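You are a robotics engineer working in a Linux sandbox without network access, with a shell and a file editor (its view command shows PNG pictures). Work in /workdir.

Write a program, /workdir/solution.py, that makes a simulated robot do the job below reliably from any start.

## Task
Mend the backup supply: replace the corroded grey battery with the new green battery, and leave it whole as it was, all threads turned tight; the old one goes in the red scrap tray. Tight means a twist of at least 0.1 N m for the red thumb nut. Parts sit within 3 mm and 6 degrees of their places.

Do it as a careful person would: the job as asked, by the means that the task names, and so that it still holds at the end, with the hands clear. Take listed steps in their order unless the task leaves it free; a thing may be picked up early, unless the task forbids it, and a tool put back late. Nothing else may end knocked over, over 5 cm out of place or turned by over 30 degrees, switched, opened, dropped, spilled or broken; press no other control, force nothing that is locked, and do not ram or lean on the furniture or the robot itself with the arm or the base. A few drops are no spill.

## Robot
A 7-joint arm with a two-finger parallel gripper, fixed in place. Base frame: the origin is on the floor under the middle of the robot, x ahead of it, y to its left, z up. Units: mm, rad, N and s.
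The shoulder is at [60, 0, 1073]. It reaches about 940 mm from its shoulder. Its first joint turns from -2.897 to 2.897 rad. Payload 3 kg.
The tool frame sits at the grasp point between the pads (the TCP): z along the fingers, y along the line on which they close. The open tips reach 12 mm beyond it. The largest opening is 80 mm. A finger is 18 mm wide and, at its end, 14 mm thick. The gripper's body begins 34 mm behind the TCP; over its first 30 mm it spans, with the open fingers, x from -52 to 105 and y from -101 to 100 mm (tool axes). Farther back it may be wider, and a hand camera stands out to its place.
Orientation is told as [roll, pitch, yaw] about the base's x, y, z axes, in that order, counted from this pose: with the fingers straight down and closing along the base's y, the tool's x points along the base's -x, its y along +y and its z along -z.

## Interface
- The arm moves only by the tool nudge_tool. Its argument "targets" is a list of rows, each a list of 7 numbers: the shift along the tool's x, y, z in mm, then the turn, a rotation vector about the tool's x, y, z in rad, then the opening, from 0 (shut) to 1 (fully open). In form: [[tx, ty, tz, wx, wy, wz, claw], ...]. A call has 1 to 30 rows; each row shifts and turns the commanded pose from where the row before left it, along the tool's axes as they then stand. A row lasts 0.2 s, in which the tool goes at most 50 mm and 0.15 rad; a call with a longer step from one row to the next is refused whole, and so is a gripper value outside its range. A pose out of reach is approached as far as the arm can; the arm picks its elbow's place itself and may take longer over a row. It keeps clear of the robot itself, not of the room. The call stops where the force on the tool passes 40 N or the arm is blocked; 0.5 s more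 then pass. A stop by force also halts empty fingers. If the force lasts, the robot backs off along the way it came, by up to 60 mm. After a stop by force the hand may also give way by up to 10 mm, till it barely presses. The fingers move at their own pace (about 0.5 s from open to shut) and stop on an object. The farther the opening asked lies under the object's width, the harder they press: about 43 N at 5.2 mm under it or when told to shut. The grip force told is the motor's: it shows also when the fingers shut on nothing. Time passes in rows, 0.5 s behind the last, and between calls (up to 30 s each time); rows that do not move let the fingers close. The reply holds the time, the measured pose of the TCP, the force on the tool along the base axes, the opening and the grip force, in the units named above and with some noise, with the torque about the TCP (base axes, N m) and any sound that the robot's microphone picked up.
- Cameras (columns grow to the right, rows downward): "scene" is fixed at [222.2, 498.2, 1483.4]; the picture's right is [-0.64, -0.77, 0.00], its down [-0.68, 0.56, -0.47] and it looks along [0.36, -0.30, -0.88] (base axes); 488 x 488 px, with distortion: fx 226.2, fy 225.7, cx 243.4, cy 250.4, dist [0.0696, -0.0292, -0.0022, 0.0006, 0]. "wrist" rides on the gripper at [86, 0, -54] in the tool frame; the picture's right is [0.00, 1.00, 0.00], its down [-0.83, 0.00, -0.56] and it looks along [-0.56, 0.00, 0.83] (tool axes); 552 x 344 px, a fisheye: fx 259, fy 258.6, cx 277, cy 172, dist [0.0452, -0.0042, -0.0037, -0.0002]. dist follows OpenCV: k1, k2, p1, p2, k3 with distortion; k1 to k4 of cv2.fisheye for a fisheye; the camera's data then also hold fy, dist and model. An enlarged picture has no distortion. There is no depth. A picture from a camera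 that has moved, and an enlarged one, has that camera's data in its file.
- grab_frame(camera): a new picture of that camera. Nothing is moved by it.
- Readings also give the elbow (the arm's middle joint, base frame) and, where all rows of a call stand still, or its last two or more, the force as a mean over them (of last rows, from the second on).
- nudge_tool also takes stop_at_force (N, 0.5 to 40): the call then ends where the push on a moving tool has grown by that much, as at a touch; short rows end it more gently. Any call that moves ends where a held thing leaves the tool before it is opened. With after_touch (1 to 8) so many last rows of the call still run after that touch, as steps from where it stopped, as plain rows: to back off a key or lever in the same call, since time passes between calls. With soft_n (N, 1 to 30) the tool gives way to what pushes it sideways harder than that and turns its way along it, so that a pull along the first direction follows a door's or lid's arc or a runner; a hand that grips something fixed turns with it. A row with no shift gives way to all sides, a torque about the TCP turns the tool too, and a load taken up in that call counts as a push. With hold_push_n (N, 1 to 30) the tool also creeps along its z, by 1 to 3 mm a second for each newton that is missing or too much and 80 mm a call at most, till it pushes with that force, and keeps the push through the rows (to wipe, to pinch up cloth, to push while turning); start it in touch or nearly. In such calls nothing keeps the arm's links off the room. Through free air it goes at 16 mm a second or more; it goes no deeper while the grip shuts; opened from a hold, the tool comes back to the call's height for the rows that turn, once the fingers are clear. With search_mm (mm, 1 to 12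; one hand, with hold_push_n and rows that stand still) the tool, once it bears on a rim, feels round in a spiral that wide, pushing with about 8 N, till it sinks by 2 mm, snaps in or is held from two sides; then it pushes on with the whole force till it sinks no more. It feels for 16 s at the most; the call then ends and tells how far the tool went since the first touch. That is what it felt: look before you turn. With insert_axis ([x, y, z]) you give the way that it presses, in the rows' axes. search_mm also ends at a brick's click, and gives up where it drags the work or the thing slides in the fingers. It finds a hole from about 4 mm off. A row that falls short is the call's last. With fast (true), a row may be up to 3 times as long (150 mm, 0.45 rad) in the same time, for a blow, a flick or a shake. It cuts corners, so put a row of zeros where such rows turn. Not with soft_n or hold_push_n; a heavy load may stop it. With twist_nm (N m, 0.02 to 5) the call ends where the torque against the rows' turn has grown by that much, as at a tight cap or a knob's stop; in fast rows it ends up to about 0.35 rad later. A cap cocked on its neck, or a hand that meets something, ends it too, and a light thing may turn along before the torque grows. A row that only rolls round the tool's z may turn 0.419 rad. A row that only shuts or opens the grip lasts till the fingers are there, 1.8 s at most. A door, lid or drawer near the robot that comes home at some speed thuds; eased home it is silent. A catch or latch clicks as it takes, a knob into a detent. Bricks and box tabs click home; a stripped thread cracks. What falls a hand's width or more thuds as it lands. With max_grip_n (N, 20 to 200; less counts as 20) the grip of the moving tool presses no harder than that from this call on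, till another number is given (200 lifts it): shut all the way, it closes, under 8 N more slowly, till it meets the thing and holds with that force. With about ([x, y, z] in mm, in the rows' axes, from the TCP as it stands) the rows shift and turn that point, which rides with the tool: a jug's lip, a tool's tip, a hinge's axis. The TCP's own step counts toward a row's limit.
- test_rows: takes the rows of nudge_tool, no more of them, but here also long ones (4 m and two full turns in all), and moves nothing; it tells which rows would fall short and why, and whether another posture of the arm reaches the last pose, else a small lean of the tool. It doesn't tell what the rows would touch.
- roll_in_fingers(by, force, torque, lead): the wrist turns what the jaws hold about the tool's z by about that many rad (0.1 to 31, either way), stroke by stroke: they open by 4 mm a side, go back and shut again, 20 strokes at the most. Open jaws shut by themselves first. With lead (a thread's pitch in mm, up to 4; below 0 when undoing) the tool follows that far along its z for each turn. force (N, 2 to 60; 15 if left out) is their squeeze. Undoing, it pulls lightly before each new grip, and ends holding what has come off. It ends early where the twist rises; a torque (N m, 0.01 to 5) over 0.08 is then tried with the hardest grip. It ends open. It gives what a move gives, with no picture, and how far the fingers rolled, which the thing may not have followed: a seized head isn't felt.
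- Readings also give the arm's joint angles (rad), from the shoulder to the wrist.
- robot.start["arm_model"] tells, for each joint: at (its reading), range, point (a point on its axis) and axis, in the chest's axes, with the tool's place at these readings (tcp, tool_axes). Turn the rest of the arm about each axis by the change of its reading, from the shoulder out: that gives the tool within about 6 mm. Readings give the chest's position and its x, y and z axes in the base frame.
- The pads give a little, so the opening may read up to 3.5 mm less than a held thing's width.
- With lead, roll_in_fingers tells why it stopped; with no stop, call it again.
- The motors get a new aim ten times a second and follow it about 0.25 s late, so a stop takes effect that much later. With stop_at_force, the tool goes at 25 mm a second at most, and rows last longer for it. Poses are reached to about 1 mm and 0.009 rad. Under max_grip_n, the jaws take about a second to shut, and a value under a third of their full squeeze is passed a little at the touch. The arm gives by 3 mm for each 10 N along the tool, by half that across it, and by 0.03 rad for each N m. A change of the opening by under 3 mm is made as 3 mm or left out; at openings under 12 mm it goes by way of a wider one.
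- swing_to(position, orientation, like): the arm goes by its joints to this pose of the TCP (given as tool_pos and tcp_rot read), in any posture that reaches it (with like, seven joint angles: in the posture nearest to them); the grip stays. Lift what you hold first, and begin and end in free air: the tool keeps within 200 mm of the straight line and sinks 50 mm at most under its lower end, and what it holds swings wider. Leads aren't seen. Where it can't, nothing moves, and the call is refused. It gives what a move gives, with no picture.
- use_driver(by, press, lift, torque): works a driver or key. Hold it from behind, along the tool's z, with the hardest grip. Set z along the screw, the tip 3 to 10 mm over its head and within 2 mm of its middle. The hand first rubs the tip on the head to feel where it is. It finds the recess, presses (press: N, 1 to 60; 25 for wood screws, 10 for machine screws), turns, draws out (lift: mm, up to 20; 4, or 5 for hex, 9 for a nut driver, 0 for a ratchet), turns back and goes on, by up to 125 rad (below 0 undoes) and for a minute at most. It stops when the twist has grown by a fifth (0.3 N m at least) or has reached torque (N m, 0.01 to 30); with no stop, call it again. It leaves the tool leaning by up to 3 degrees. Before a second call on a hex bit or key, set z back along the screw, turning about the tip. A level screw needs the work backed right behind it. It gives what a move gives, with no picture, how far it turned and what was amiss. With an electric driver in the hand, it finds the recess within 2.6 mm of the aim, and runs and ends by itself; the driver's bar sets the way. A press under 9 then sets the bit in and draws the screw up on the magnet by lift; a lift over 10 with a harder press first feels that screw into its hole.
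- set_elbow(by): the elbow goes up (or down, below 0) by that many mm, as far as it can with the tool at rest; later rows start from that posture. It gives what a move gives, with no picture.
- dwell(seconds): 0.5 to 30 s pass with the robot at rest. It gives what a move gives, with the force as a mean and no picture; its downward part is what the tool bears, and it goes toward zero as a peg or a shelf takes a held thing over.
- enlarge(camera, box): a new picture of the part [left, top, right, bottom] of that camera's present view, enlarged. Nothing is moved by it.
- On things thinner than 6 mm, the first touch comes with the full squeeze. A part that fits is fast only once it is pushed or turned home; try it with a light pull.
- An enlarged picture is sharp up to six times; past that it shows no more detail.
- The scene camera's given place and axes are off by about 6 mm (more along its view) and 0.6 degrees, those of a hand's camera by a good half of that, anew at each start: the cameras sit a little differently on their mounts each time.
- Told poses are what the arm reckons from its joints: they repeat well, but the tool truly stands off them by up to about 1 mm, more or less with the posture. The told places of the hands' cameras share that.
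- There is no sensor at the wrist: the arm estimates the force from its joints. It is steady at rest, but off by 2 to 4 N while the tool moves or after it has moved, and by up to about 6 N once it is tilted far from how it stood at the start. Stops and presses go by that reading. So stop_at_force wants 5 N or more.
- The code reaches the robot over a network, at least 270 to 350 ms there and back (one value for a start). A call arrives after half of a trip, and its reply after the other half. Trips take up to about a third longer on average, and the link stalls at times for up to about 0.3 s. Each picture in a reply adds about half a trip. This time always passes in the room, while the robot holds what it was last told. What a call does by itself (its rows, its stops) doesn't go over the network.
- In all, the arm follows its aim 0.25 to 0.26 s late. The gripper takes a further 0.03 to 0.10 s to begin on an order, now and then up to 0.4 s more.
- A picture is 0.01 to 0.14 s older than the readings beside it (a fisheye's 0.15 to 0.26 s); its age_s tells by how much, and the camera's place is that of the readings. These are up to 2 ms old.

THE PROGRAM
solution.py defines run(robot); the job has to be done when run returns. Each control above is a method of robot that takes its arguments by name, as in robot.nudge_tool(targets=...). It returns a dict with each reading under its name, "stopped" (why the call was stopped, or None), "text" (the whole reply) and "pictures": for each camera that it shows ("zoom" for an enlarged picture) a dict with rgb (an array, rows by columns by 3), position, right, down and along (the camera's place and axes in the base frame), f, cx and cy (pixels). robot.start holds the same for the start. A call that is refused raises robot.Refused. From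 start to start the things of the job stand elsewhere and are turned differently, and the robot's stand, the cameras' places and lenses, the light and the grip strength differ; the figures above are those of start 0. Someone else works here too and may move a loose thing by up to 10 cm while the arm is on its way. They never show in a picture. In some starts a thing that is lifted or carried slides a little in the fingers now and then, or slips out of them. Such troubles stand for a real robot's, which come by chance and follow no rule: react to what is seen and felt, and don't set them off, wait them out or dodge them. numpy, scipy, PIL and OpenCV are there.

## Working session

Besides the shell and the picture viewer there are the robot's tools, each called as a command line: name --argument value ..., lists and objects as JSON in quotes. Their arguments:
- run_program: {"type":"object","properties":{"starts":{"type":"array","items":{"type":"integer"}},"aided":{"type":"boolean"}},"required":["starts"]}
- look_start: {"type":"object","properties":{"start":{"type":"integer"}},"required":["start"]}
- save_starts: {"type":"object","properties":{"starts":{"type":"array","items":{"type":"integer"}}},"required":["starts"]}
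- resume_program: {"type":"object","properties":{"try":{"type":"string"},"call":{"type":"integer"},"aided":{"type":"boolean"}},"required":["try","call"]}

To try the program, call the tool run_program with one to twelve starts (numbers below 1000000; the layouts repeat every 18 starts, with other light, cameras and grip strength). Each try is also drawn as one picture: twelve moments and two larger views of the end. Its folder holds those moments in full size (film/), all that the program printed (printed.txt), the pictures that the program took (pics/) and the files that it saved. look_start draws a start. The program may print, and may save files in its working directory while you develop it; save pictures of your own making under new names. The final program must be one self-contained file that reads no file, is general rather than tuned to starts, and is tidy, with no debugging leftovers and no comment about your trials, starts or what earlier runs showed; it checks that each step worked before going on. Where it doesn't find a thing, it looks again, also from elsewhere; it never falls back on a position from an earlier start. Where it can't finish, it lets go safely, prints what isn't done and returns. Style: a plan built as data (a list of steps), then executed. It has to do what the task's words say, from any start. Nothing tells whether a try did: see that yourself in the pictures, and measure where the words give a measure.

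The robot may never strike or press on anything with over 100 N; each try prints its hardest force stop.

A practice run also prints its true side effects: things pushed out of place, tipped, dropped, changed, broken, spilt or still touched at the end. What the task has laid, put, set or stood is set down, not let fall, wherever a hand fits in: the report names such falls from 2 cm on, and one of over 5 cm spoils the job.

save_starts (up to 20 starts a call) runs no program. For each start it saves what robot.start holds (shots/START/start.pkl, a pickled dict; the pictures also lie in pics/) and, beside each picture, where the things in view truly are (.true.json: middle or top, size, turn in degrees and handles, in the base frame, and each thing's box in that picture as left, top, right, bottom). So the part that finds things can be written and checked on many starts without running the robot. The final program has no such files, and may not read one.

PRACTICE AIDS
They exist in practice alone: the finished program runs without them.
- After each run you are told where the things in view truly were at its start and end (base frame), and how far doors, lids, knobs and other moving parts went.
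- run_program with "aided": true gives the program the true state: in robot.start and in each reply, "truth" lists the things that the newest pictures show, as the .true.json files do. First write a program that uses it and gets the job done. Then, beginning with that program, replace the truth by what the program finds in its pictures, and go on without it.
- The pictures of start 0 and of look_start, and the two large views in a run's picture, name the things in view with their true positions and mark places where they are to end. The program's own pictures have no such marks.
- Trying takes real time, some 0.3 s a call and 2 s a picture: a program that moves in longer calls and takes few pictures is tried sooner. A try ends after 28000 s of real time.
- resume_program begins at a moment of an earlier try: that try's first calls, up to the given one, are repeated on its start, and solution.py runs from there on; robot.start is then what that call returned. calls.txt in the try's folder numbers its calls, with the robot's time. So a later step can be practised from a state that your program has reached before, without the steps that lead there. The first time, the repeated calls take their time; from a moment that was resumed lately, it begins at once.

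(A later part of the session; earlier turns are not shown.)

```bash
cd /workdir && cat dev/p5_job.py dev/instrument.py dev/build.py dev/lg.sh dev/lib.py dev/ov.py
```

```text
# ---------------------------------------------------------------- the job

def grasp(height, yaw, lean=0.0, along=0.0):
    """The tool's pose in a part's frame; a lean raises the camera's side of the hand."""
    return shift(along, 0, height) @ turn(z=yaw) @ DOWN @ turn(y=lean)


WELL_GRASPS = [(grasp(46, np.pi, lean), 3 * abs(lean - 0.3)) for lean in (0.2, 0.3, 0.4)]
GRASPS = {
    "nut": [(grasp(15, k * np.pi / 6), 0) for k in range(12)],
    "cover": [(grasp(62, np.pi, along=-3), 0), (grasp(62, 0, along=-3), 3)],
    "link": [(grasp(39, np.pi / 2), 0), (grasp(39, -np.pi / 2), 0)],
    "old battery": WELL_GRASPS + [(grasp(46, np.pi, 0.5, along=-10), 1.2)],
    "new battery": WELL_GRASPS,
}
THICKNESS = {"nut": 18, "cover": 16, "link": 18, "old battery": 43, "new battery": 43}
TIGHT, PITCH = 0.16, 1.0


class Job:
    def __init__(self, robot):
        self.arm = Arm(robot)
        self.work = Workplace(self.arm)

    # Taking

    def tray_poses(self):
        """Poses of the old battery inside the tray, each with a cost that favours the middle."""
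        tray = self.work.loose["tray"]
        corners = corners_of(SHAPES["old battery"])
        inward = (self.arm.shoulder - tray[:3, 3]) @ tray[:3, :2]
        for yaw in np.arange(24) * np.pi / 12:
            play = np.array([60, 75]) - np.abs(carry(turn(z=yaw), corners)[:, :2]).max(0) - 7
            for share in (0, 0.5, 1) if play.min() > 0 else ():
                offset = share * play * np.clip(2 * unit(inward), -1, 1)
                yield tray @ standing(*offset, yaw, 4), share + max(15 - play.min(), 0) / 10

    def best(self, options):
        """The cheapest of (value, cost) options, or None if none is possible."""
        value, cost = min(options, key=lambda option: option[1], default=(None, np.inf))
        return value if cost < np.inf else None

    def choose_grasp(self, name, goals):
        """A grasp that can be made where the part is and, if possible, kept to one of the goals."""
        work, pose = self.work, self.work.pose(name)
        roof = work.heights(but=name)[0]
        direct = self.best(
            (g, cost + work.awkwardness(pose @ g, roof)
             + min((extra + work.awkwardness(goal @ g, roof) for goal, extra in goals), default=0))
            for g, cost in GRASPS[name])
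        if direct is not None:
            return direct, 0.0, True
        leans = (-0.4, -0.2, 0.0, 0.2, 0.4)
        any_way = self.best(
            ((g @ turn(y=lean), roll), 2 * abs(lean) + 12 * abs(roll) + work.awkwardness(pose @ g @ turn(y=lean) @ turn(x=roll), roof))
            for g in [grasp(GRASPS[name][0][0][2, 3], lean_and_yaw(GRASPS[name][0][0])[1] + k * np.pi) for k in (0, 1)]
            for lean in leans for roll in ((0.0,) if name in work.seated else (0.0, -0.15, 0.15, -0.27, 0.27)))
        if any_way is None:
            raise Trouble(f"the {name} is out of reach")
        return *any_way, False

    def reach_round(self, name, goals):
        """Bring the open fingers round a part, measuring it on the way down."""
        arm, work = self.arm, self.work
        for _ in range(5):
            g, roll, direct = self.choose_grasp(name, goals)
            work.travel(raised(work.pose(name) @ g @ turn(x=roll), 70))
            arm.grip(THICKNESS[name] + 20)
            if not work.stays(name):
                continue
            if arm.feel(raised(work.pose(name) @ g @ turn(x=roll), 28)) or not work.stays(name):
                continue
            goal = work.pose(name) @ g @ turn(x=roll)
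            if not arm.feel(goal, pace=3.0):
                arm.trim(goal)
                return g, direct
        raise Trouble(f"the fingers do not get round the {name}")

    def close_on(self, name, g, pose):
        """Grip the part at this pose; the pads centre it and bring it square to themselves."""
        arm, work = self.arm, self.work
        off = inverse(arm.pose) @ pose @ g
        arm.grip(0)
        if abs(arm.width - THICKNESS[name] + 1) > 3:
            arm.grip(THICKNESS[name] + 20)
            raise Trouble(f"the fingers missed the {name}")
        work.loose.pop(name, None)
        work.seated -= {name}
        work.held, work.in_hand = name, frame(off[:3, 3] * [1, 0, 1], rotvec_of(off) * [0, 1, 0]) @ inverse(g)

    def lift(self):
        """Draw the held part straight up, slowly at first."""
        arm, work = self.arm, self.work
        start = arm.pose
        arm.move(raised(start, 16), pace=2.0)
        arm.move(work.clear_above(start), pace=15.0)
        self.check_hold()

    def check_hold(self):
        if abs(self.arm.width - THICKNESS[self.work.held] + 1) > 3:
            raise Trouble(f"the {self.work.held} has slipped out")

    def take(self, name, goals=()):
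        """End with the part lifted, in a grasp that suits one of the goals."""
        for _ in range(3):
            if self.work.held == name:
                return
            g, direct = self.reach_round(name, goals)
            self.close_on(name, g, self.work.pose(name))
            self.lift()
            if not direct:
                self.put_aside([GRASPS[name][1][0]])
        raise Trouble(f"the {name} cannot be taken in a way that suits")

    # Putting down

    def tool_for(self, pose):
        return pose @ inverse(self.work.in_hand)

    def land(self, pose, above, force=6.0):
        """Lower the held part toward a pose till it bears; tells how far over that pose it stopped."""
        arm, goal = self.arm, self.tool_for(pose)
        if not arm.feel(raised(goal, above)):
            arm.trim(raised(goal, above), self.work.in_hand[:3, 3])
            arm.feel(raised(goal, -10), force, pace=1.5)
        self.check_hold()
        return arm.pose[2, 3] - goal[2, 3]

    def let_go(self, seated=False):
        work, name = self.work, self.work.held
        if seated:
            work.seated |= {name}
        else:
            pose = work.pose(name)
            work.loose[name] = standing(*pose[:2, 3], heading(pose), BENCH + (4 if name == "old battery" else 0))
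        work.held = None
        self.arm.grip(THICKNESS[name] + 16)

    def withdraw(self):
        self.arm.move(self.work.clear_above(raised(self.arm.pose, 60)), pace=20.0)

    def put_aside(self, grasps=()):
        """Stand the held part on a bare piece of bench."""
        work, name = self.work, self.work.held
        for _ in range(4):
            pose = work.parking([inverse(work.in_hand), *grasps])
            work.travel(self.tool_for(pose))
            work.photograph()
            if work.heights()[1][cell_of(carry(pose, corners_of(SHAPES[name])))].min() < 15:
                continue
            if self.land(pose, 8) < 5:
                self.let_go()
                self.withdraw()
                return work.stays(name)
        raise Trouble(f"the {name} does not come down on the bench")

    def line_up(self, name, low):
        """Hold the part `low` mm over its seat, with both just measured."""
        arm, work = self.arm, self.work

        def over(height, along=0.0):
            return self.tool_for(work.loose["supply"] @ shift(along, 0, height) @ SEATS[name])

        for _ in range(5):
            work.travel(over(low, 45 if name == "cover" else 0))
            if not work.stays("supply"):
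                continue
            if name == "cover":
                work.travel(over(low))
            if not arm.feel(over(low)) and (name == "cover" or work.stays("supply")):
                return work.loose["supply"] @ SEATS[name]
        raise Trouble(f"the {name} cannot be lined up with its seat")

    def take_for_seat(self, name):
        self.take(name, [(self.work.loose["supply"] @ SEATS[name], 0)])

    def screw(self, way):
        """Turn the nut till it is tight (way 1) or off its thread (way -1)."""
        for _ in range(5):
            options = {"torque": TIGHT} if way > 0 else {}
            reply = self.arm.call("roll_in_fingers", by=31 * way, lead=PITCH * way, force=20, **options)
            self.arm.opening = 0 if reply["finger_force"] > 5 else reply["width"]
            if reply["stopped"]:
                return reply["stopped"]
        return "it turns without end"

    # The steps

    def survey(self):
        view = View(self.arm.robot.start["pictures"]["scene"])
        for name in {"supply", "new battery", "tray"} - set(self.work.loose):
            for pose in self.work.sightings(view, name)[:1]:
                self.work.loose[name] = pose
        self.work.find("supply")
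        self.work.calibrate()
        self.work.find("new battery")
        self.work.find("tray")

    def unscrew(self, name):
        arm, work = self.arm, self.work
        if name in work.seated:
            g, _ = self.reach_round(name, ())
            outcome = self.screw(-1)
            if "come off" not in outcome:
                arm.grip(THICKNESS[name] + 16)
                raise Trouble(f"the nut does not come off: {outcome}")
            self.close_on(name, g, arm.pose @ inverse(g))
            self.lift()

    def set_aside(self, name):
        if name in self.work.seated:
            self.take(name)
        if self.work.held:
            self.put_aside()

    def scrap(self, name):
        work = self.work
        self.take(name, list(self.tray_poses()))
        for _ in range(4):
            roof = work.heights()[0]
            pose = self.best((pose, cost + work.awkwardness(self.tool_for(pose), roof)) for pose, cost in self.tray_poses())
            if pose is None:
                raise Trouble("the tray is out of reach")
            in_tray = inverse(work.loose["tray"]) @ pose
            work.travel(self.tool_for(pose))
            if work.stays("tray") and self.land(work.loose["tray"] @ in_tray, 8) < 5:
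                self.let_go()
                return self.withdraw()
        raise Trouble("the old battery does not come down in the tray")

    def insert(self, name):
        """Lower a part into a seat that holds it by its shape."""
        self.take_for_seat(name)
        seat = self.line_up(name, 60 if name == "cover" else 42)
        if self.land(seat, 14 if name == "cover" else 32, force=8.0) > 2.5:
            raise Trouble(f"the {name} does not sink into its seat")
        self.let_go(seated=True)
        self.withdraw()

    def plug_in(self, name):
        arm = self.arm
        self.take_for_seat(name)
        seat = self.line_up(name, 25)
        self.land(seat, 11)
        arm.press(30, 12)
        snapped = "snap" in str(arm.reading.get("heard"))
        arm.press(2, 10)
        if not snapped:
            raise Trouble("the link does not snap home")
        self.let_go(seated=True)
        self.withdraw()

    def screw_on(self, name):
        arm = self.arm
        self.take_for_seat(name)
        seat = self.line_up(name, 20)
        height = self.land(seat, 11, force=5.0)
        arm.press(4, 6)
        if not 3 < self.work.pose(name)[2, 3] - seat[2, 3] < 6.5:
            raise Trouble("the nut does not sit on the stud")
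        self.work.held = None
        self.work.seated |= {name}
        outcome = self.screw(1)
        arm.grip(THICKNESS[name] + 16)
        if "torque asked" not in outcome:
            raise Trouble(f"the nut does not get tight: {outcome}")
        self.withdraw()

    def stand_clear(self):
        self.work.travel(self.work.vantage(self.work.loose["supply"][:3, 3]))
        self.work.stays("supply")


PLAN = [
    ("find the supply, the new battery and the tray", Job.survey),
    ("undo the thumb nut", Job.unscrew, "nut"),
    ("set the thumb nut aside", Job.set_aside, "nut"),
    ("lift off the cover", Job.set_aside, "cover"),
    ("pull out the link", Job.set_aside, "link"),
    ("put the old battery in the scrap tray", Job.scrap, "old battery"),
    ("put the new battery in", Job.insert, "new battery"),
    ("plug the link in", Job.plug_in, "link"),
    ("put the cover on", Job.insert, "cover"),
    ("turn the thumb nut tight", Job.screw_on, "nut"),
    ("stand clear", Job.stand_clear),
]


def run(robot):
    job = Job(robot)
    for index, (title, step, *arguments) in enumerate(PLAN):
        try:
            step(job, *arguments)
        except Trouble as trouble:
            print(f"Could not {title}: {trouble}.")
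            job.work.photograph()
            return
    print("Done.")


# ================================================================ DEV ONLY: logging
import pickle as _pk, time as _tm, traceback as _tb
_L = open('log.txt', 'w'); _S = dict(n=0, pic=0, truth={}, job=None, t=0)
def _log(*a):
    print(*a, file=_L); _L.flush()
def _p(P):
    if P is None: return 'None'
    return '[%.1f %.1f %.1f|%.1f %.1f %.1f]' % (*P[:3, 3], *np.degrees(Rotation.from_matrix(P[:3, :3]).as_euler('xyz')))
_NAMES = {'small backup supply': 'supply', 'new green battery': 'new battery', 'battery cover': 'cover', 'red thumb nut': 'nut',
          'corroded grey battery': 'old battery', 'red scrap tray': 'tray'}
def _state():
    w = _S['job'].work
    return {k: (dict(v) if isinstance(v, dict) else v) for k, v in vars(w).items() if k not in ('arm', 'cells', 'bare', 'seen')}
_call = Arm.call
def _logged(self, control, **a):
    r = _call(self, control, **a); _S['n'] += 1; _S['t'] = r.get('t', _S['t'])
    d = {k: v for k, v in a.items() if k != 'targets'}
    if 'targets' in a: d['n'] = len(a['targets']); d['sum'] = np.round(np.sum(a['targets'], 0)[:6], 2).tolist(); d['o'] = round(a['targets'][-1][6] * 80)
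    st = r.get('stopped'); st = 'TOUCH' if st and 'changed by as much' in st else st
    ex = {k: v for k, v in r.items() if k not in ('text', 'truth', 'pictures', 'chest position', 'chest axes', 'elbow', 'joint angles', 'stopped', 't', 'tool_pos', 'tcp_rot', 'ft_force', 'moment', 'width', 'finger_force') and 'allow' not in k and not (k.startswith('stopped in') and st == 'TOUCH')}
    if control != 'grab_frame':
        _log(f"  #{_S['n']} t{_S['t']} {control[:5]} {d} -> {r.get('tool_pos')} {r.get('tcp_rot')} F{r.get('ft_force')} M{r.get('moment')} w{r.get('width')} j7 {r.get('joint angles', [0]*7)[6]}", st or '', ex or '')
    for x in r.get('truth') or []:
        nm = _NAMES.get(x['name'], 'link' if 'link' in x['name'] or 'plug' in x['name'] else None)
        if nm and r.get('pictures'): _S['truth'][nm] = dict(x, at=_S['n'])
    for cam, pic in (r.get('pictures') or {}).items():
        _S['pic'] += 1; _log(f"  #{_S['n']} picture {_S['pic']} {cam}")
        q = dict(pic); q['png'] = cv2.imencode('.png', q.pop('rgb'))[1]
        _S['last'] = dict(picture=q, cam=cam, tool=self.pose, width=self.width, before=_state(), truth=r.get('truth'), call=_S['n'])
        _dump()
    return r
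def _dump():
    _S['last']['after'] = _state(); _pk.dump(_S['last'], open('v%03d.pkl' % _S['pic'], 'wb'))
Arm.call = _logged
def _err(name, P):
    x = _S['truth'].get(name)
    if not x or x['at'] != _S['n']: return ''
    c = x.get('centre', x.get('top')); e = carry(P, ball_of(SHAPES[name])[0]) - c
    return 'err %.1f %.1f %.1f yaw %.1f tilt %s' % (*e, np.degrees(wrap(heading(P) - np.radians(x['yaw']))), x.get('tilt'))
def _wrap(cls, name, after):
    f = getattr(cls, name)
    def g(self, *a, **k):
        t = _tm.process_time(); r = f(self, *a, **k); after(self, r, _tm.process_time() - t, *a, **k); return r
    setattr(cls, name, g)
_fit = fit
def fit(*a, **k):
    r = _fit(*a, **k); _S['support'] = r[1]; return r
_wrap(Workplace, 'match', lambda s, r, t, v, name, pose, reach, *a, **k: _log(f"      match {name} reach {reach} q {r[0]:.2f} sup {_S['support']:.2f} {_p(r[1])} moved {apart(pose, r[1])[0]:.2f} {_err(name, r[1])} ({t:.1f}s)"))
_wrap(Workplace, 'spot', lambda s, r, t, *a, **k: _dump())
_wrap(Workplace, 'measure_held', lambda s, r, t, *a: (_log(f"      held {s.held} sup {_S['support']:.2f} tool in part {_p(inverse(s.in_hand) @ DOWN)} {_err(s.held, s.pose(s.held))}"), _dump()))
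_wrap(Workplace, 'calibrate', lambda s, r, t: (_log('      mount', _p(s.mount), 'supply', _p(s.loose['supply']), _err('supply', s.loose['supply'])), _dump()))
def _map(s, r, t, *a):
    roof, room = s.heights(); im = np.dstack([np.clip(roof - BENCH, 0, 255), np.clip(room * 2, 0, 255), 255 * (room > 0)]).astype(np.uint8)
    im[cell_of(carry(r, corners_of(SHAPES[s.held])))] = (255, 255, 255); cv2.imwrite('map%03d.png' % _S['n'], im)
    _log(f"      parking {s.held} {_p(r)} room {room[cell_of(r[:3, 3])]:.0f} ({t:.1f}s)")
_wrap(Workplace, 'parking', _map)
_wrap(Job, 'land', lambda s, r, t, *a, **k: _log(f"      landed {r:.2f} over"))
_init = Job.__init__
def _job_init(self, robot):
    _init(self, robot); _S['job'] = self
Job.__init__ = _job_init
def _step(title, f):
    def g(job, *a):
        _log(f"== {title} (call {_S['n']}, t {_S['t']})")
        _pk.dump(dict(_state(), bare=job.work.bare.astype(np.float16), seen=job.work.seen.astype(np.float16), opening=job.arm.opening), open('state%03d.pkl' % _S['n'], 'wb'))
        try: return f(job, *a)
        except Exception as e:
            _log('!! ', repr(e)); _log(''.join(_tb.format_exc().splitlines(True)[-8:]) if not isinstance(e, Trouble) else ''); raise
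    return g
PLAN = [(t, _step(t, f), *a) for t, f, *a in PLAN]
import glob, sys
s=''.join(open(f).read() for f in sorted(glob.glob('/workdir/dev/p[0-9]_*.py')))
if 'final' not in sys.argv: s+=open('/workdir/dev/instrument.py').read()
for a in sys.argv[1:]:
    if a.endswith('.py'): s+='\n'+open(a).read()
compile(s,'solution.py','exec'); open('/workdir/solution.py','w').write(s); print(len(s.splitlines()),'lines')
#!/bin/bash
# lg.sh run_dir_glob 'from pattern' [lines]
f=$(ls -d /workdir/runs/$1*/ | head -1)log.txt
awk -v p="$2" 'index($0,p){s=1} s' $f | sed -e "s/{'mean force[^}]*\]}//; s/'mean force': \[[^]]*\]//; s/'stop_at_force'/saf/; s/'sum'://; s/, / /g; s/'//g; s/ M\[[^]]*\]//" | grep -v "reach 12.0 q 0.[01]" | cut -c1-${W:-190} | head -${3:-40}
import glob as _g
for _f in sorted(_g.glob('/workdir/dev/p[0-9]_*.py')): exec(compile(open(_f).read(), _f, 'exec'))
exec(open('/workdir/dev/tools.py').read())
def overlay(view, bodies, k=2, which=None, rot=True):
    im = cv2.resize(np.clip(view.raw,0,255).astype(np.uint8), None, fx=k, fy=k, interpolation=cv2.INTER_CUBIC)
    for i,(s,p) in enumerate(bodies):
        if which is not None and i not in which: continue
        o = Outline(view, s, p, bodies[:i]+bodies[i+1:]); px = view.project(carry(p,o.points)); o.search(p,0)
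        good = o.found & (np.abs(o.misses(p))<1) if len(px) else []
        for q,g in zip(px,good):
            x,y = np.round((q+0.5)*k-0.5).astype(int); im[y,x] = (0,255,255) if g else (255,0,255); im[y,min(x+1,im.shape[1]-1)] = im[y,x]
    return np.ascontiguousarray(im[::-1,::-1]) if rot else im
def rectify(view, pose, xr, yr, k=6, tick=5):
    xs=np.arange(xr[0],xr[1],1/k); ys=np.arange(yr[1],yr[0],-1/k)
    P=np.stack([*np.meshgrid(xs,ys),np.zeros((len(ys),len(xs)))],-1)
    im=cv2.remap(view.raw, view.project(carry(pose,P)).astype(np.float32), None, cv2.INTER_CUBIC)
    im=(255*(np.clip(im,0,255)/255)**0.75).astype(np.uint8)
    for x in range(int(np.ceil(xr[0]/tick))*tick,xr[1],tick):
        c=int(round((x-xr[0])*k)); im[::4,c]=(255,255,0)
        if x%(2*tick)==0: cv2.putText(im,str(x),(c+1,10),0,0.35,(0,255,255),1)
    for y in range(int(np.ceil(yr[0]/tick))*tick+tick,yr[1],tick):
        c=int(round((yr[1]-y)*k)); im[c,::4]=(255,255,0)
        if y%(2*tick)==0: cv2.putText(im,str(y),(1,c-1),0,0.35,(0,255,255),1)
    return im
def rec(run, k):
    d = load(glob.glob(f'/workdir/runs/{run:03d}_*')[0] + f'/v{k:03d}') if isinstance(run,int) else load(run+f'/v{k:03d}')
    d['picture']['rgb'] = cv2.imdecode(d['picture']['png'], cv2.IMREAD_COLOR); st = d['after']
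    v = View(d['picture'], st['mount'] if d['cam'] == 'wrist' else None)
    bodies = {n: (assembly(st['seated']) if n == 'supply' else SHAPES[n], p) for n, p in st['loose'].items()}
    if d['cam'] == 'wrist': v.hand = [(finger_shape(round(d['width'])), d['tool'])]
    if st['held']: bodies[st['held']] = (SHAPES[st['held']], d['tool'] @ st['in_hand'])
    return v, bodies, d
exec(open('/workdir/dev/lib.py').read())
# usage: ov.py cols scale run:k ...
ims=[]
for a in sys.argv[3:]:
    run,ks=a.split(':')
    for k in ks.split(','):
        v,b,d=rec(int(run),int(k)); B=list(b.values())
        im=overlay(v,B+v.hand,k=2,which=range(len(B)),rot=d['cam']=='wrist') if not os.environ.get('RAW') else cv2.resize(np.ascontiguousarray(v.raw.astype(np.uint8)[::-1,::-1] if d['cam']=='wrist' else v.raw.astype(np.uint8)),None,fx=2,fy=2)
        sc=float(sys.argv[2])/2; im=cv2.resize(im,None,fx=sc,fy=sc,interpolation=cv2.INTER_AREA); cv2.putText(im,f'{run}:{k}',(5,im.shape[0]-8),0,0.6,(255,255,0),2); ims.append(im)
save('m',grid(ims,int(sys.argv[1])))
```

```bash
cd /workdir && cat dev/bundle.py dev/tools.py && cat dev/P.json && ls runs && ls runs/016_start15* | head -30 && cat runs/016_start15*/printed.txt
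```

```text
exec(open('/workdir/dev/lib.py').read())
from scipy.spatial import cKDTree
P0=dict(sw=62.2, sl=120, sh=48, o0=68.5,o1=103.5,ov0=8.7,ov1=41.7,oround=10,oz=48, ga=86, gv=-7, gr=2.8, a0=78.3,a1=80.3,av0=-0.3,av1=9, b0=92,b1=94.3,bv0=1,bv1=8,
 k0=-81.5,k1=-62.5,kv0=26.5,kv1=39.5,kz=55, kin=3, pu=27,pr=5,pz=92,sr=3,
 cl=75,cw=51,ch=47,h0=-33,h1=17,hw=8,hz=65,hb=2,hole=57,hr=3.5,
 nr=9,nb=1,nt=1.5,ntr=7.3,nz=15,
 lw=9,ll=40,lz0=26,lz1=41,lb=2,gw=8,g0=27.5,g1=39,gz=8,
 bl=48.5,bw=21.5,bz0=43,bz1=52,bb=1,dl=48,dw=21,w0=-4,w1=40,ww=8,r0=-42,r1=-22,rv0=5,rv1=19,
 tl=65,tw=80,th=25,tt=4, su_cover=-30, sz_cover=48, sz_nut=95, su_link=-72, sz_link=48, su_bat=-40, sz_bat=20)
if os.path.exists('dev/P.json'): P0.update(json.load(open('dev/P.json')))
FIX=dict(sl=0.03,cl=0.05,cw=0.1,sh=0.1,bl=0.1,bw=0.1,bz1=0.1,lw=0.05,ll=0.1,lz1=0.1,nz=0.1,tl=0.1,tw=0.1,su_cover=0.05,sz_cover=0.1,hz=0.15)
NOM=dict(sl=120,cl=75,cw=51,sh=48,bl=48.5,bw=21.5,bz1=52,lw=9,ll=40,lz1=41,nz=15,tl=65,tw=80,su_cover=-30,sz_cover=48,hz=65)
def build(P):
    p=type('p',(),P); S={}
    out=[]
    for c in (-(p.ov0+p.ov1)/2,(p.ov0+p.ov1)/2):
        h=(p.ov1-p.ov0)/2
        out+=[patch((p.o0,p.o1),(c-h,c+h),p.oz,WHITE,rounding=p.oround), patch((p.ga-p.gr,p.ga+p.gr),(c+p.gv-p.gr,c+p.gv+p.gr),p.oz+0.1,DARK,rounding=p.gr),
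              patch((p.a0,p.a1),(c+p.av0,c+p.av1),p.oz+0.1,DARK), patch((p.b0,p.b1),(c+p.bv0,c+p.bv1),p.oz+0.1,DARK)]
    S['supply']=(box((-p.sl,p.sl),(-p.sw,p.sw),(0,p.sh),DARK),*out,
        box((p.k0,p.k1),(-p.kv1,-p.kv0),(48,p.kz),RED),box((p.k0,p.k1),(p.kv0,p.kv1),(48,p.kz),BLUE),
        lathe(p.pu,[(p.pr,48),(p.pr,p.pz)],GREY,sides=12),lathe(p.pu,[(p.sr,92),(p.sr,101.5),(1.8,103)],GREY,sides=12))
    S['cover']=(box((-p.cl,p.cl),(-p.cw,p.cw),(0,p.ch),GREY),box((p.h0,p.h1),(-p.hw,p.hw),(p.ch,p.hz),GREY,bevel=p.hb),lathe(p.hole,[(p.hr,p.ch-0.2),(p.hr,p.ch+0.1)],DARK,sides=12))
    S['nut']=(lathe(0,[(p.nr-p.nb,0),(p.nr,1),(p.nr,p.nz-p.nt),(p.ntr,p.nz)],RED),)
    S['link']=(box((-p.lw,p.lw),(-p.ll,p.ll),(p.lz0,p.lz1),YELLOW,bevel=p.lb),box((-p.gw,p.gw),(-p.g1,-p.g0),(p.gz,p.lz0),YELLOW),box((-p.gw,p.gw),(p.g0,p.g1),(p.gz,p.lz0),YELLOW),*SHAPES0['link'][-2:])
    for n,lid in (('old battery',GREY),('new battery',GREEN)):
        S[n]=(box((-p.bl,p.bl),(-p.bw,p.bw),(p.bz0,p.bz1),lid,bevel=p.bb),box((-p.dl,p.dl),(-p.dw,p.dw),(0,p.bz0),DARK),patch((p.w0,p.w1),(-p.ww,p.ww),p.bz1,WHITE),
          patch((p.r0,p.r1),(-p.rv1,-p.rv0),p.bz1,RED),patch((p.r0,p.r1),(p.rv0,p.rv1),p.bz1,BLUE),*SHAPES0[n][-3:])
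    a,b=p.tl-p.tt,p.tw-p.tt
    S['tray']=(SHAPES0['tray'][0],box((-p.tl,-a),(-p.tw,p.tw),(0,p.th),RED),box((a,p.tl),(-p.tw,p.tw),(0,p.th),RED),box((-p.tl,p.tl),(-p.tw,-b),(0,p.th),RED),box((-p.tl,p.tl),(b,p.tw),(0,p.th),RED))
    seats={'cover':shift(p.su_cover,0,p.sz_cover),'nut':shift(p.pu,0,p.sz_nut),'link':shift(p.su_link,0,p.sz_link),'old battery':shift(p.su_bat,0,p.sz_bat),'new battery':shift(p.su_bat,0,p.sz_bat)}
    return S,seats
SHAPES0=dict(SHAPES); keys=list(P0)
def corners(S,seats,key):
    if isinstance(key,str): return [s.corners for s in S[key]]
    shown=[n for n in sorted(key) if 'cover' not in key or n in ('cover','nut')]
    return [s.corners for s in S['supply']]+[carry(seats[n],s.corners) for n in shown for s in S[n]]
runs=sorted(sum([glob.glob(f'runs/{a}*') for a in sys.argv[2:]],[]))
data=[]
for r in runs:
    fs=sorted(glob.glob(r+'/v*.pkl')); mount=load(fs[-1])['after']['mount']
    for f in fs:
        v,b,d=rec(r,int(f[-7:-4]))
        if d['cam']!='wrist': continue
        v.remount(mount); st=d['after']; v.raw=None
        if 'nut' in st['seated'] and 'new battery' in st['seated']: continue
        if 'cover' in st['seated'] and 'new battery' in st['seated']: continue
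        data.append([v,{n:p for n,(s,p) in b.items()},st,d['tool'],f])
P=dict(P0)
for it in range(int(sys.argv[1])):
    S,seats=build(P); SHAPES.update(S); SEATS.update(seats); assembly.cache_clear()
    D=[build({**P,k:P[k]+0.01}) for k in keys]; cache={}
    def jac(key):
        if key not in cache:
            solids=SHAPES[key] if isinstance(key,str) else assembly(key); c0=corners(S,seats,key); cs=[corners(*d,key) for d in D]; J=[]
            for i,s in enumerate(solids):
                if not len(s.edges): continue
                dc=np.stack([(c[i]-c0[i])/0.01 for c in cs],-1); e=s.edges
                rel=s.corners[None]-e[:,None,:3]; t=(rel*e[:,None,3:6]).sum(2); on=np.linalg.norm(rel-t[...,None]*e[:,None,3:6],axis=2)<0.02
                a=np.where(on,t,1e9).argmin(1); b=np.where(on,t,-1e9).argmax(1); k=np.arange(len(e)); w=(-t[k,a]/(t[k,b]-t[k,a]))[:,None,None]
                J.append(dc[a]*(1-w)+dc[b]*w)
            cache[key]=(cKDTree(np.vstack([s.edges[:,:3] for s in solids])),np.vstack(J))
        return cache[key]
    n=len(keys)+1; H=np.zeros((n,n)); g=np.zeros(n); stats={}
    for v,poses,st,tool,f in data:
        sh={m:(assembly(st['seated']) if m=='supply' else SHAPES[m]) for m in poses}
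        for m,p in poses.items():
            dist=np.linalg.norm(p[:3,3]-v.eye)
            if dist>330: continue
            oth=[(sh[k],poses[k]) for k in poses if k!=m]+v.hand; held=m==st['held']
            sig=np.array((1.5,1,1,0.003,0.01,0.01) if held else (5,5,0.7,0.002,0.002,0.03))
            q,sup=fit(v,sh[m],p,oth,sig,3 if it==0 else 1.5,tool if held else None)
            if sup<0.55: continue
            o=Outline(v,sh[m],q,oth); o.search(q,0.8)
            if o.found.sum()<40: continue
            ax=tool if held else frame(p[:3,3]); x0=inverse(ax)@q@inverse(p)@ax; x0=np.r_[x0[:3,3],rotvec_of(x0)]/sig
            r=o.misses(q); A=np.array([(o.misses(ax@frame(e[:3],e[3:])@inverse(ax)@q)-r)/1e-3 for e in np.diag(sig)*1e-3]).T
            G=np.array([(o.misses(q@frame(e))-r)/0.01 for e in np.eye(3)*0.01]).T
            tree,J=jac(st['seated'] if m=='supply' else m); B=np.einsum('nk,nkp->np',G,J[tree.query(o.points)[1]])
            B=np.c_[B,np.clip(o.step[:,2],-1,1)]; r=r+B[:,-1]*P.get('bias',0)*0
            w=0.3*o.weight/(1+(r/0.8)**2)**2
            AA=A.T@(A*w[:,None])+np.eye(6); AB=A.T@(B*w[:,None]); K=np.linalg.solve(AA,AB)
            H+=B.T@(B*w[:,None])-AB.T@K; g+=B.T@(w*r)-K.T@(A.T@(w*r)+x0)
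            stats.setdefault(m+('*' if held else ''),[]).append((sup,np.median(np.abs(r[o.found]))))
    for i,k in enumerate(keys):
        s=FIX.get(k,1.0); H[i,i]+=1/s**2*(30 if k in FIX else 1); g[i]+=(P[k]-NOM[k])*30/s**2 if k in FIX else 0
    H[-1,-1]+=1e6 if os.environ.get('NOBIAS') else 1
    dx=-np.linalg.solve(H,g); sd=np.sqrt(np.diag(np.linalg.inv(H)))
    for i,k in enumerate(keys): P[k]+=float(np.clip(dx[i],-1,1))
    P['bb']=max(P['bb'],0.2); P['nb']=max(P['nb'],0.2)
    print(it,'bias %.2f'%dx[-1],{k:(len(s),*np.round(np.mean(s,0),2).tolist()) for k,s in stats.items()})
print(' '.join(f'{k}={P[k]:.2f}'+('?' if sd[i]>0.25 else '') for i,k in enumerate(keys)))
json.dump(P,open('dev/P.json','w'))
import pickle, json, glob, sys, os
import numpy as np, cv2
def load(path): return pickle.load(open(path if path.endswith('.pkl') else path+'.pkl','rb'))
def save(name, im): cv2.imwrite('/workdir/pics/'+name+'.png', im[...,::-1])
def grid(ims, cols):
    H=max(i.shape[0] for i in ims); W=max(i.shape[1] for i in ims)
    out=np.zeros((H*((len(ims)+cols-1)//cols),W*cols,3),np.uint8)
    for k,i in enumerate(ims): out[k//cols*H:k//cols*H+i.shape[0], k%cols*W:k%cols*W+i.shape[1]]=i
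    return out
{"sw": 62.43158203366188, "sl": 120.00014664630297, "sh": 47.99642814097895, "o0": 69.51313233691964, "o1": 102.94917262975672, "ov0": 9.02126413886739, "ov1": 41.00537475621016, "oround": 10.252524632140226, "oz": 48.531829960131645, "ga": 86.06361316781833, "gv": -7.216140502281954, "gr": 2.923344860018069, "a0": 77.89305465813369, "a1": 80.69826346958634, "av0": -0.34866973539048524, "av1": 9.139251416917796, "b0": 91.37557459476665, "b1": 94.45814228090389, "bv0": 0.6755989460437309, "bv1": 8.159004218227974, "k0": -81.4513698460696, "k1": -62.60500191452076, "kv0": 26.906336030597384, "kv1": 40.20286135590154, "kz": 56.15747345703548, "kin": 3.0, "pu": 27.02260206541921, "pr": 5.0543523153970185, "pz": 92.06060530502957, "sr": 2.6577662002179014, "cl": 74.99863663584878, "cw": 51.01768414530108, "ch": 47.08936389969836, "h0": -33.50255273161014, "h1": 17.302211469556166, "hw": 8.197133014102441, "hz": 65.00006596736611, "hb": 1.9081305776757351, "hole": 57.010599047011524, "hr": 2.9001773808458076, "nr": 8.92227037366845, "nb": 0.7882354351946869, "nt": 1.2773794911119958, "ntr": 7.537211560542813, "nz": 14.99983123023328, "lw": 9.002386826468024, "ll": 39.99023406678195, "lz0": 27.069390200725792, "lz1": 40.99977703361775, "lb": 2.3404929974040405, "gw": 8.220147645852583, "g0": 28.65915776323112, "g1": 39.371946714228066, "gz": 8.018721238625652, "bl": 48.50408821446538, "bw": 21.492569275646694, "bz0": 44.15843713474559, "bz1": 51.99368271478175, "bb": 1.0749689276246943, "dl": 48.49379097246354, "dw": 21.63854624912847, "w0": -3.9093847479943196, "w1": 39.997303098015564, "ww": 8.01775484574981, "r0": -42.121282087660425, "r1": -21.982720558835684, "rv0": 4.918237551328825, "rv1": 19.106549896914956, "tl": 64.99509810230377, "tw": 79.99674827651029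, "th": 24.587407095295507, "tt": 3.713750572181708, "su_cover": -29.998890182235634, "sz_cover": 48.00131116278596, "sz_nut": 94.82534211108887, "su_link": -72.05010506292605, "sz_link": 48.49255605460474, "su_bat": -40.03470781555568, "sz_bat": 20.303163693030918}002_start1
003_start4
004_start4
005_start4
006_start4
007_start4
008_start4
009_start4
010_start4
011_start4
012_start4
013_start4
014_start1
015_start4
016_start0
016_start1
016_start15
016_start3
016_start6
016_start9
calls.txt
film
film.png
log.txt
map029.png
map048.png
map068.png
map100.png
pics
printed.txt
solution.py
state000.pkl
state014.pkl
state029.pkl
state039.pkl
state057.pkl
state076.pkl
state091.pkl
state130.pkl
state149.pkl
state167.pkl
state190.pkl
v001.pkl
v002.pkl
v003.pkl
v004.pkl
v005.pkl
v006.pkl
v007.pkl
v008.pkl
Done.
```

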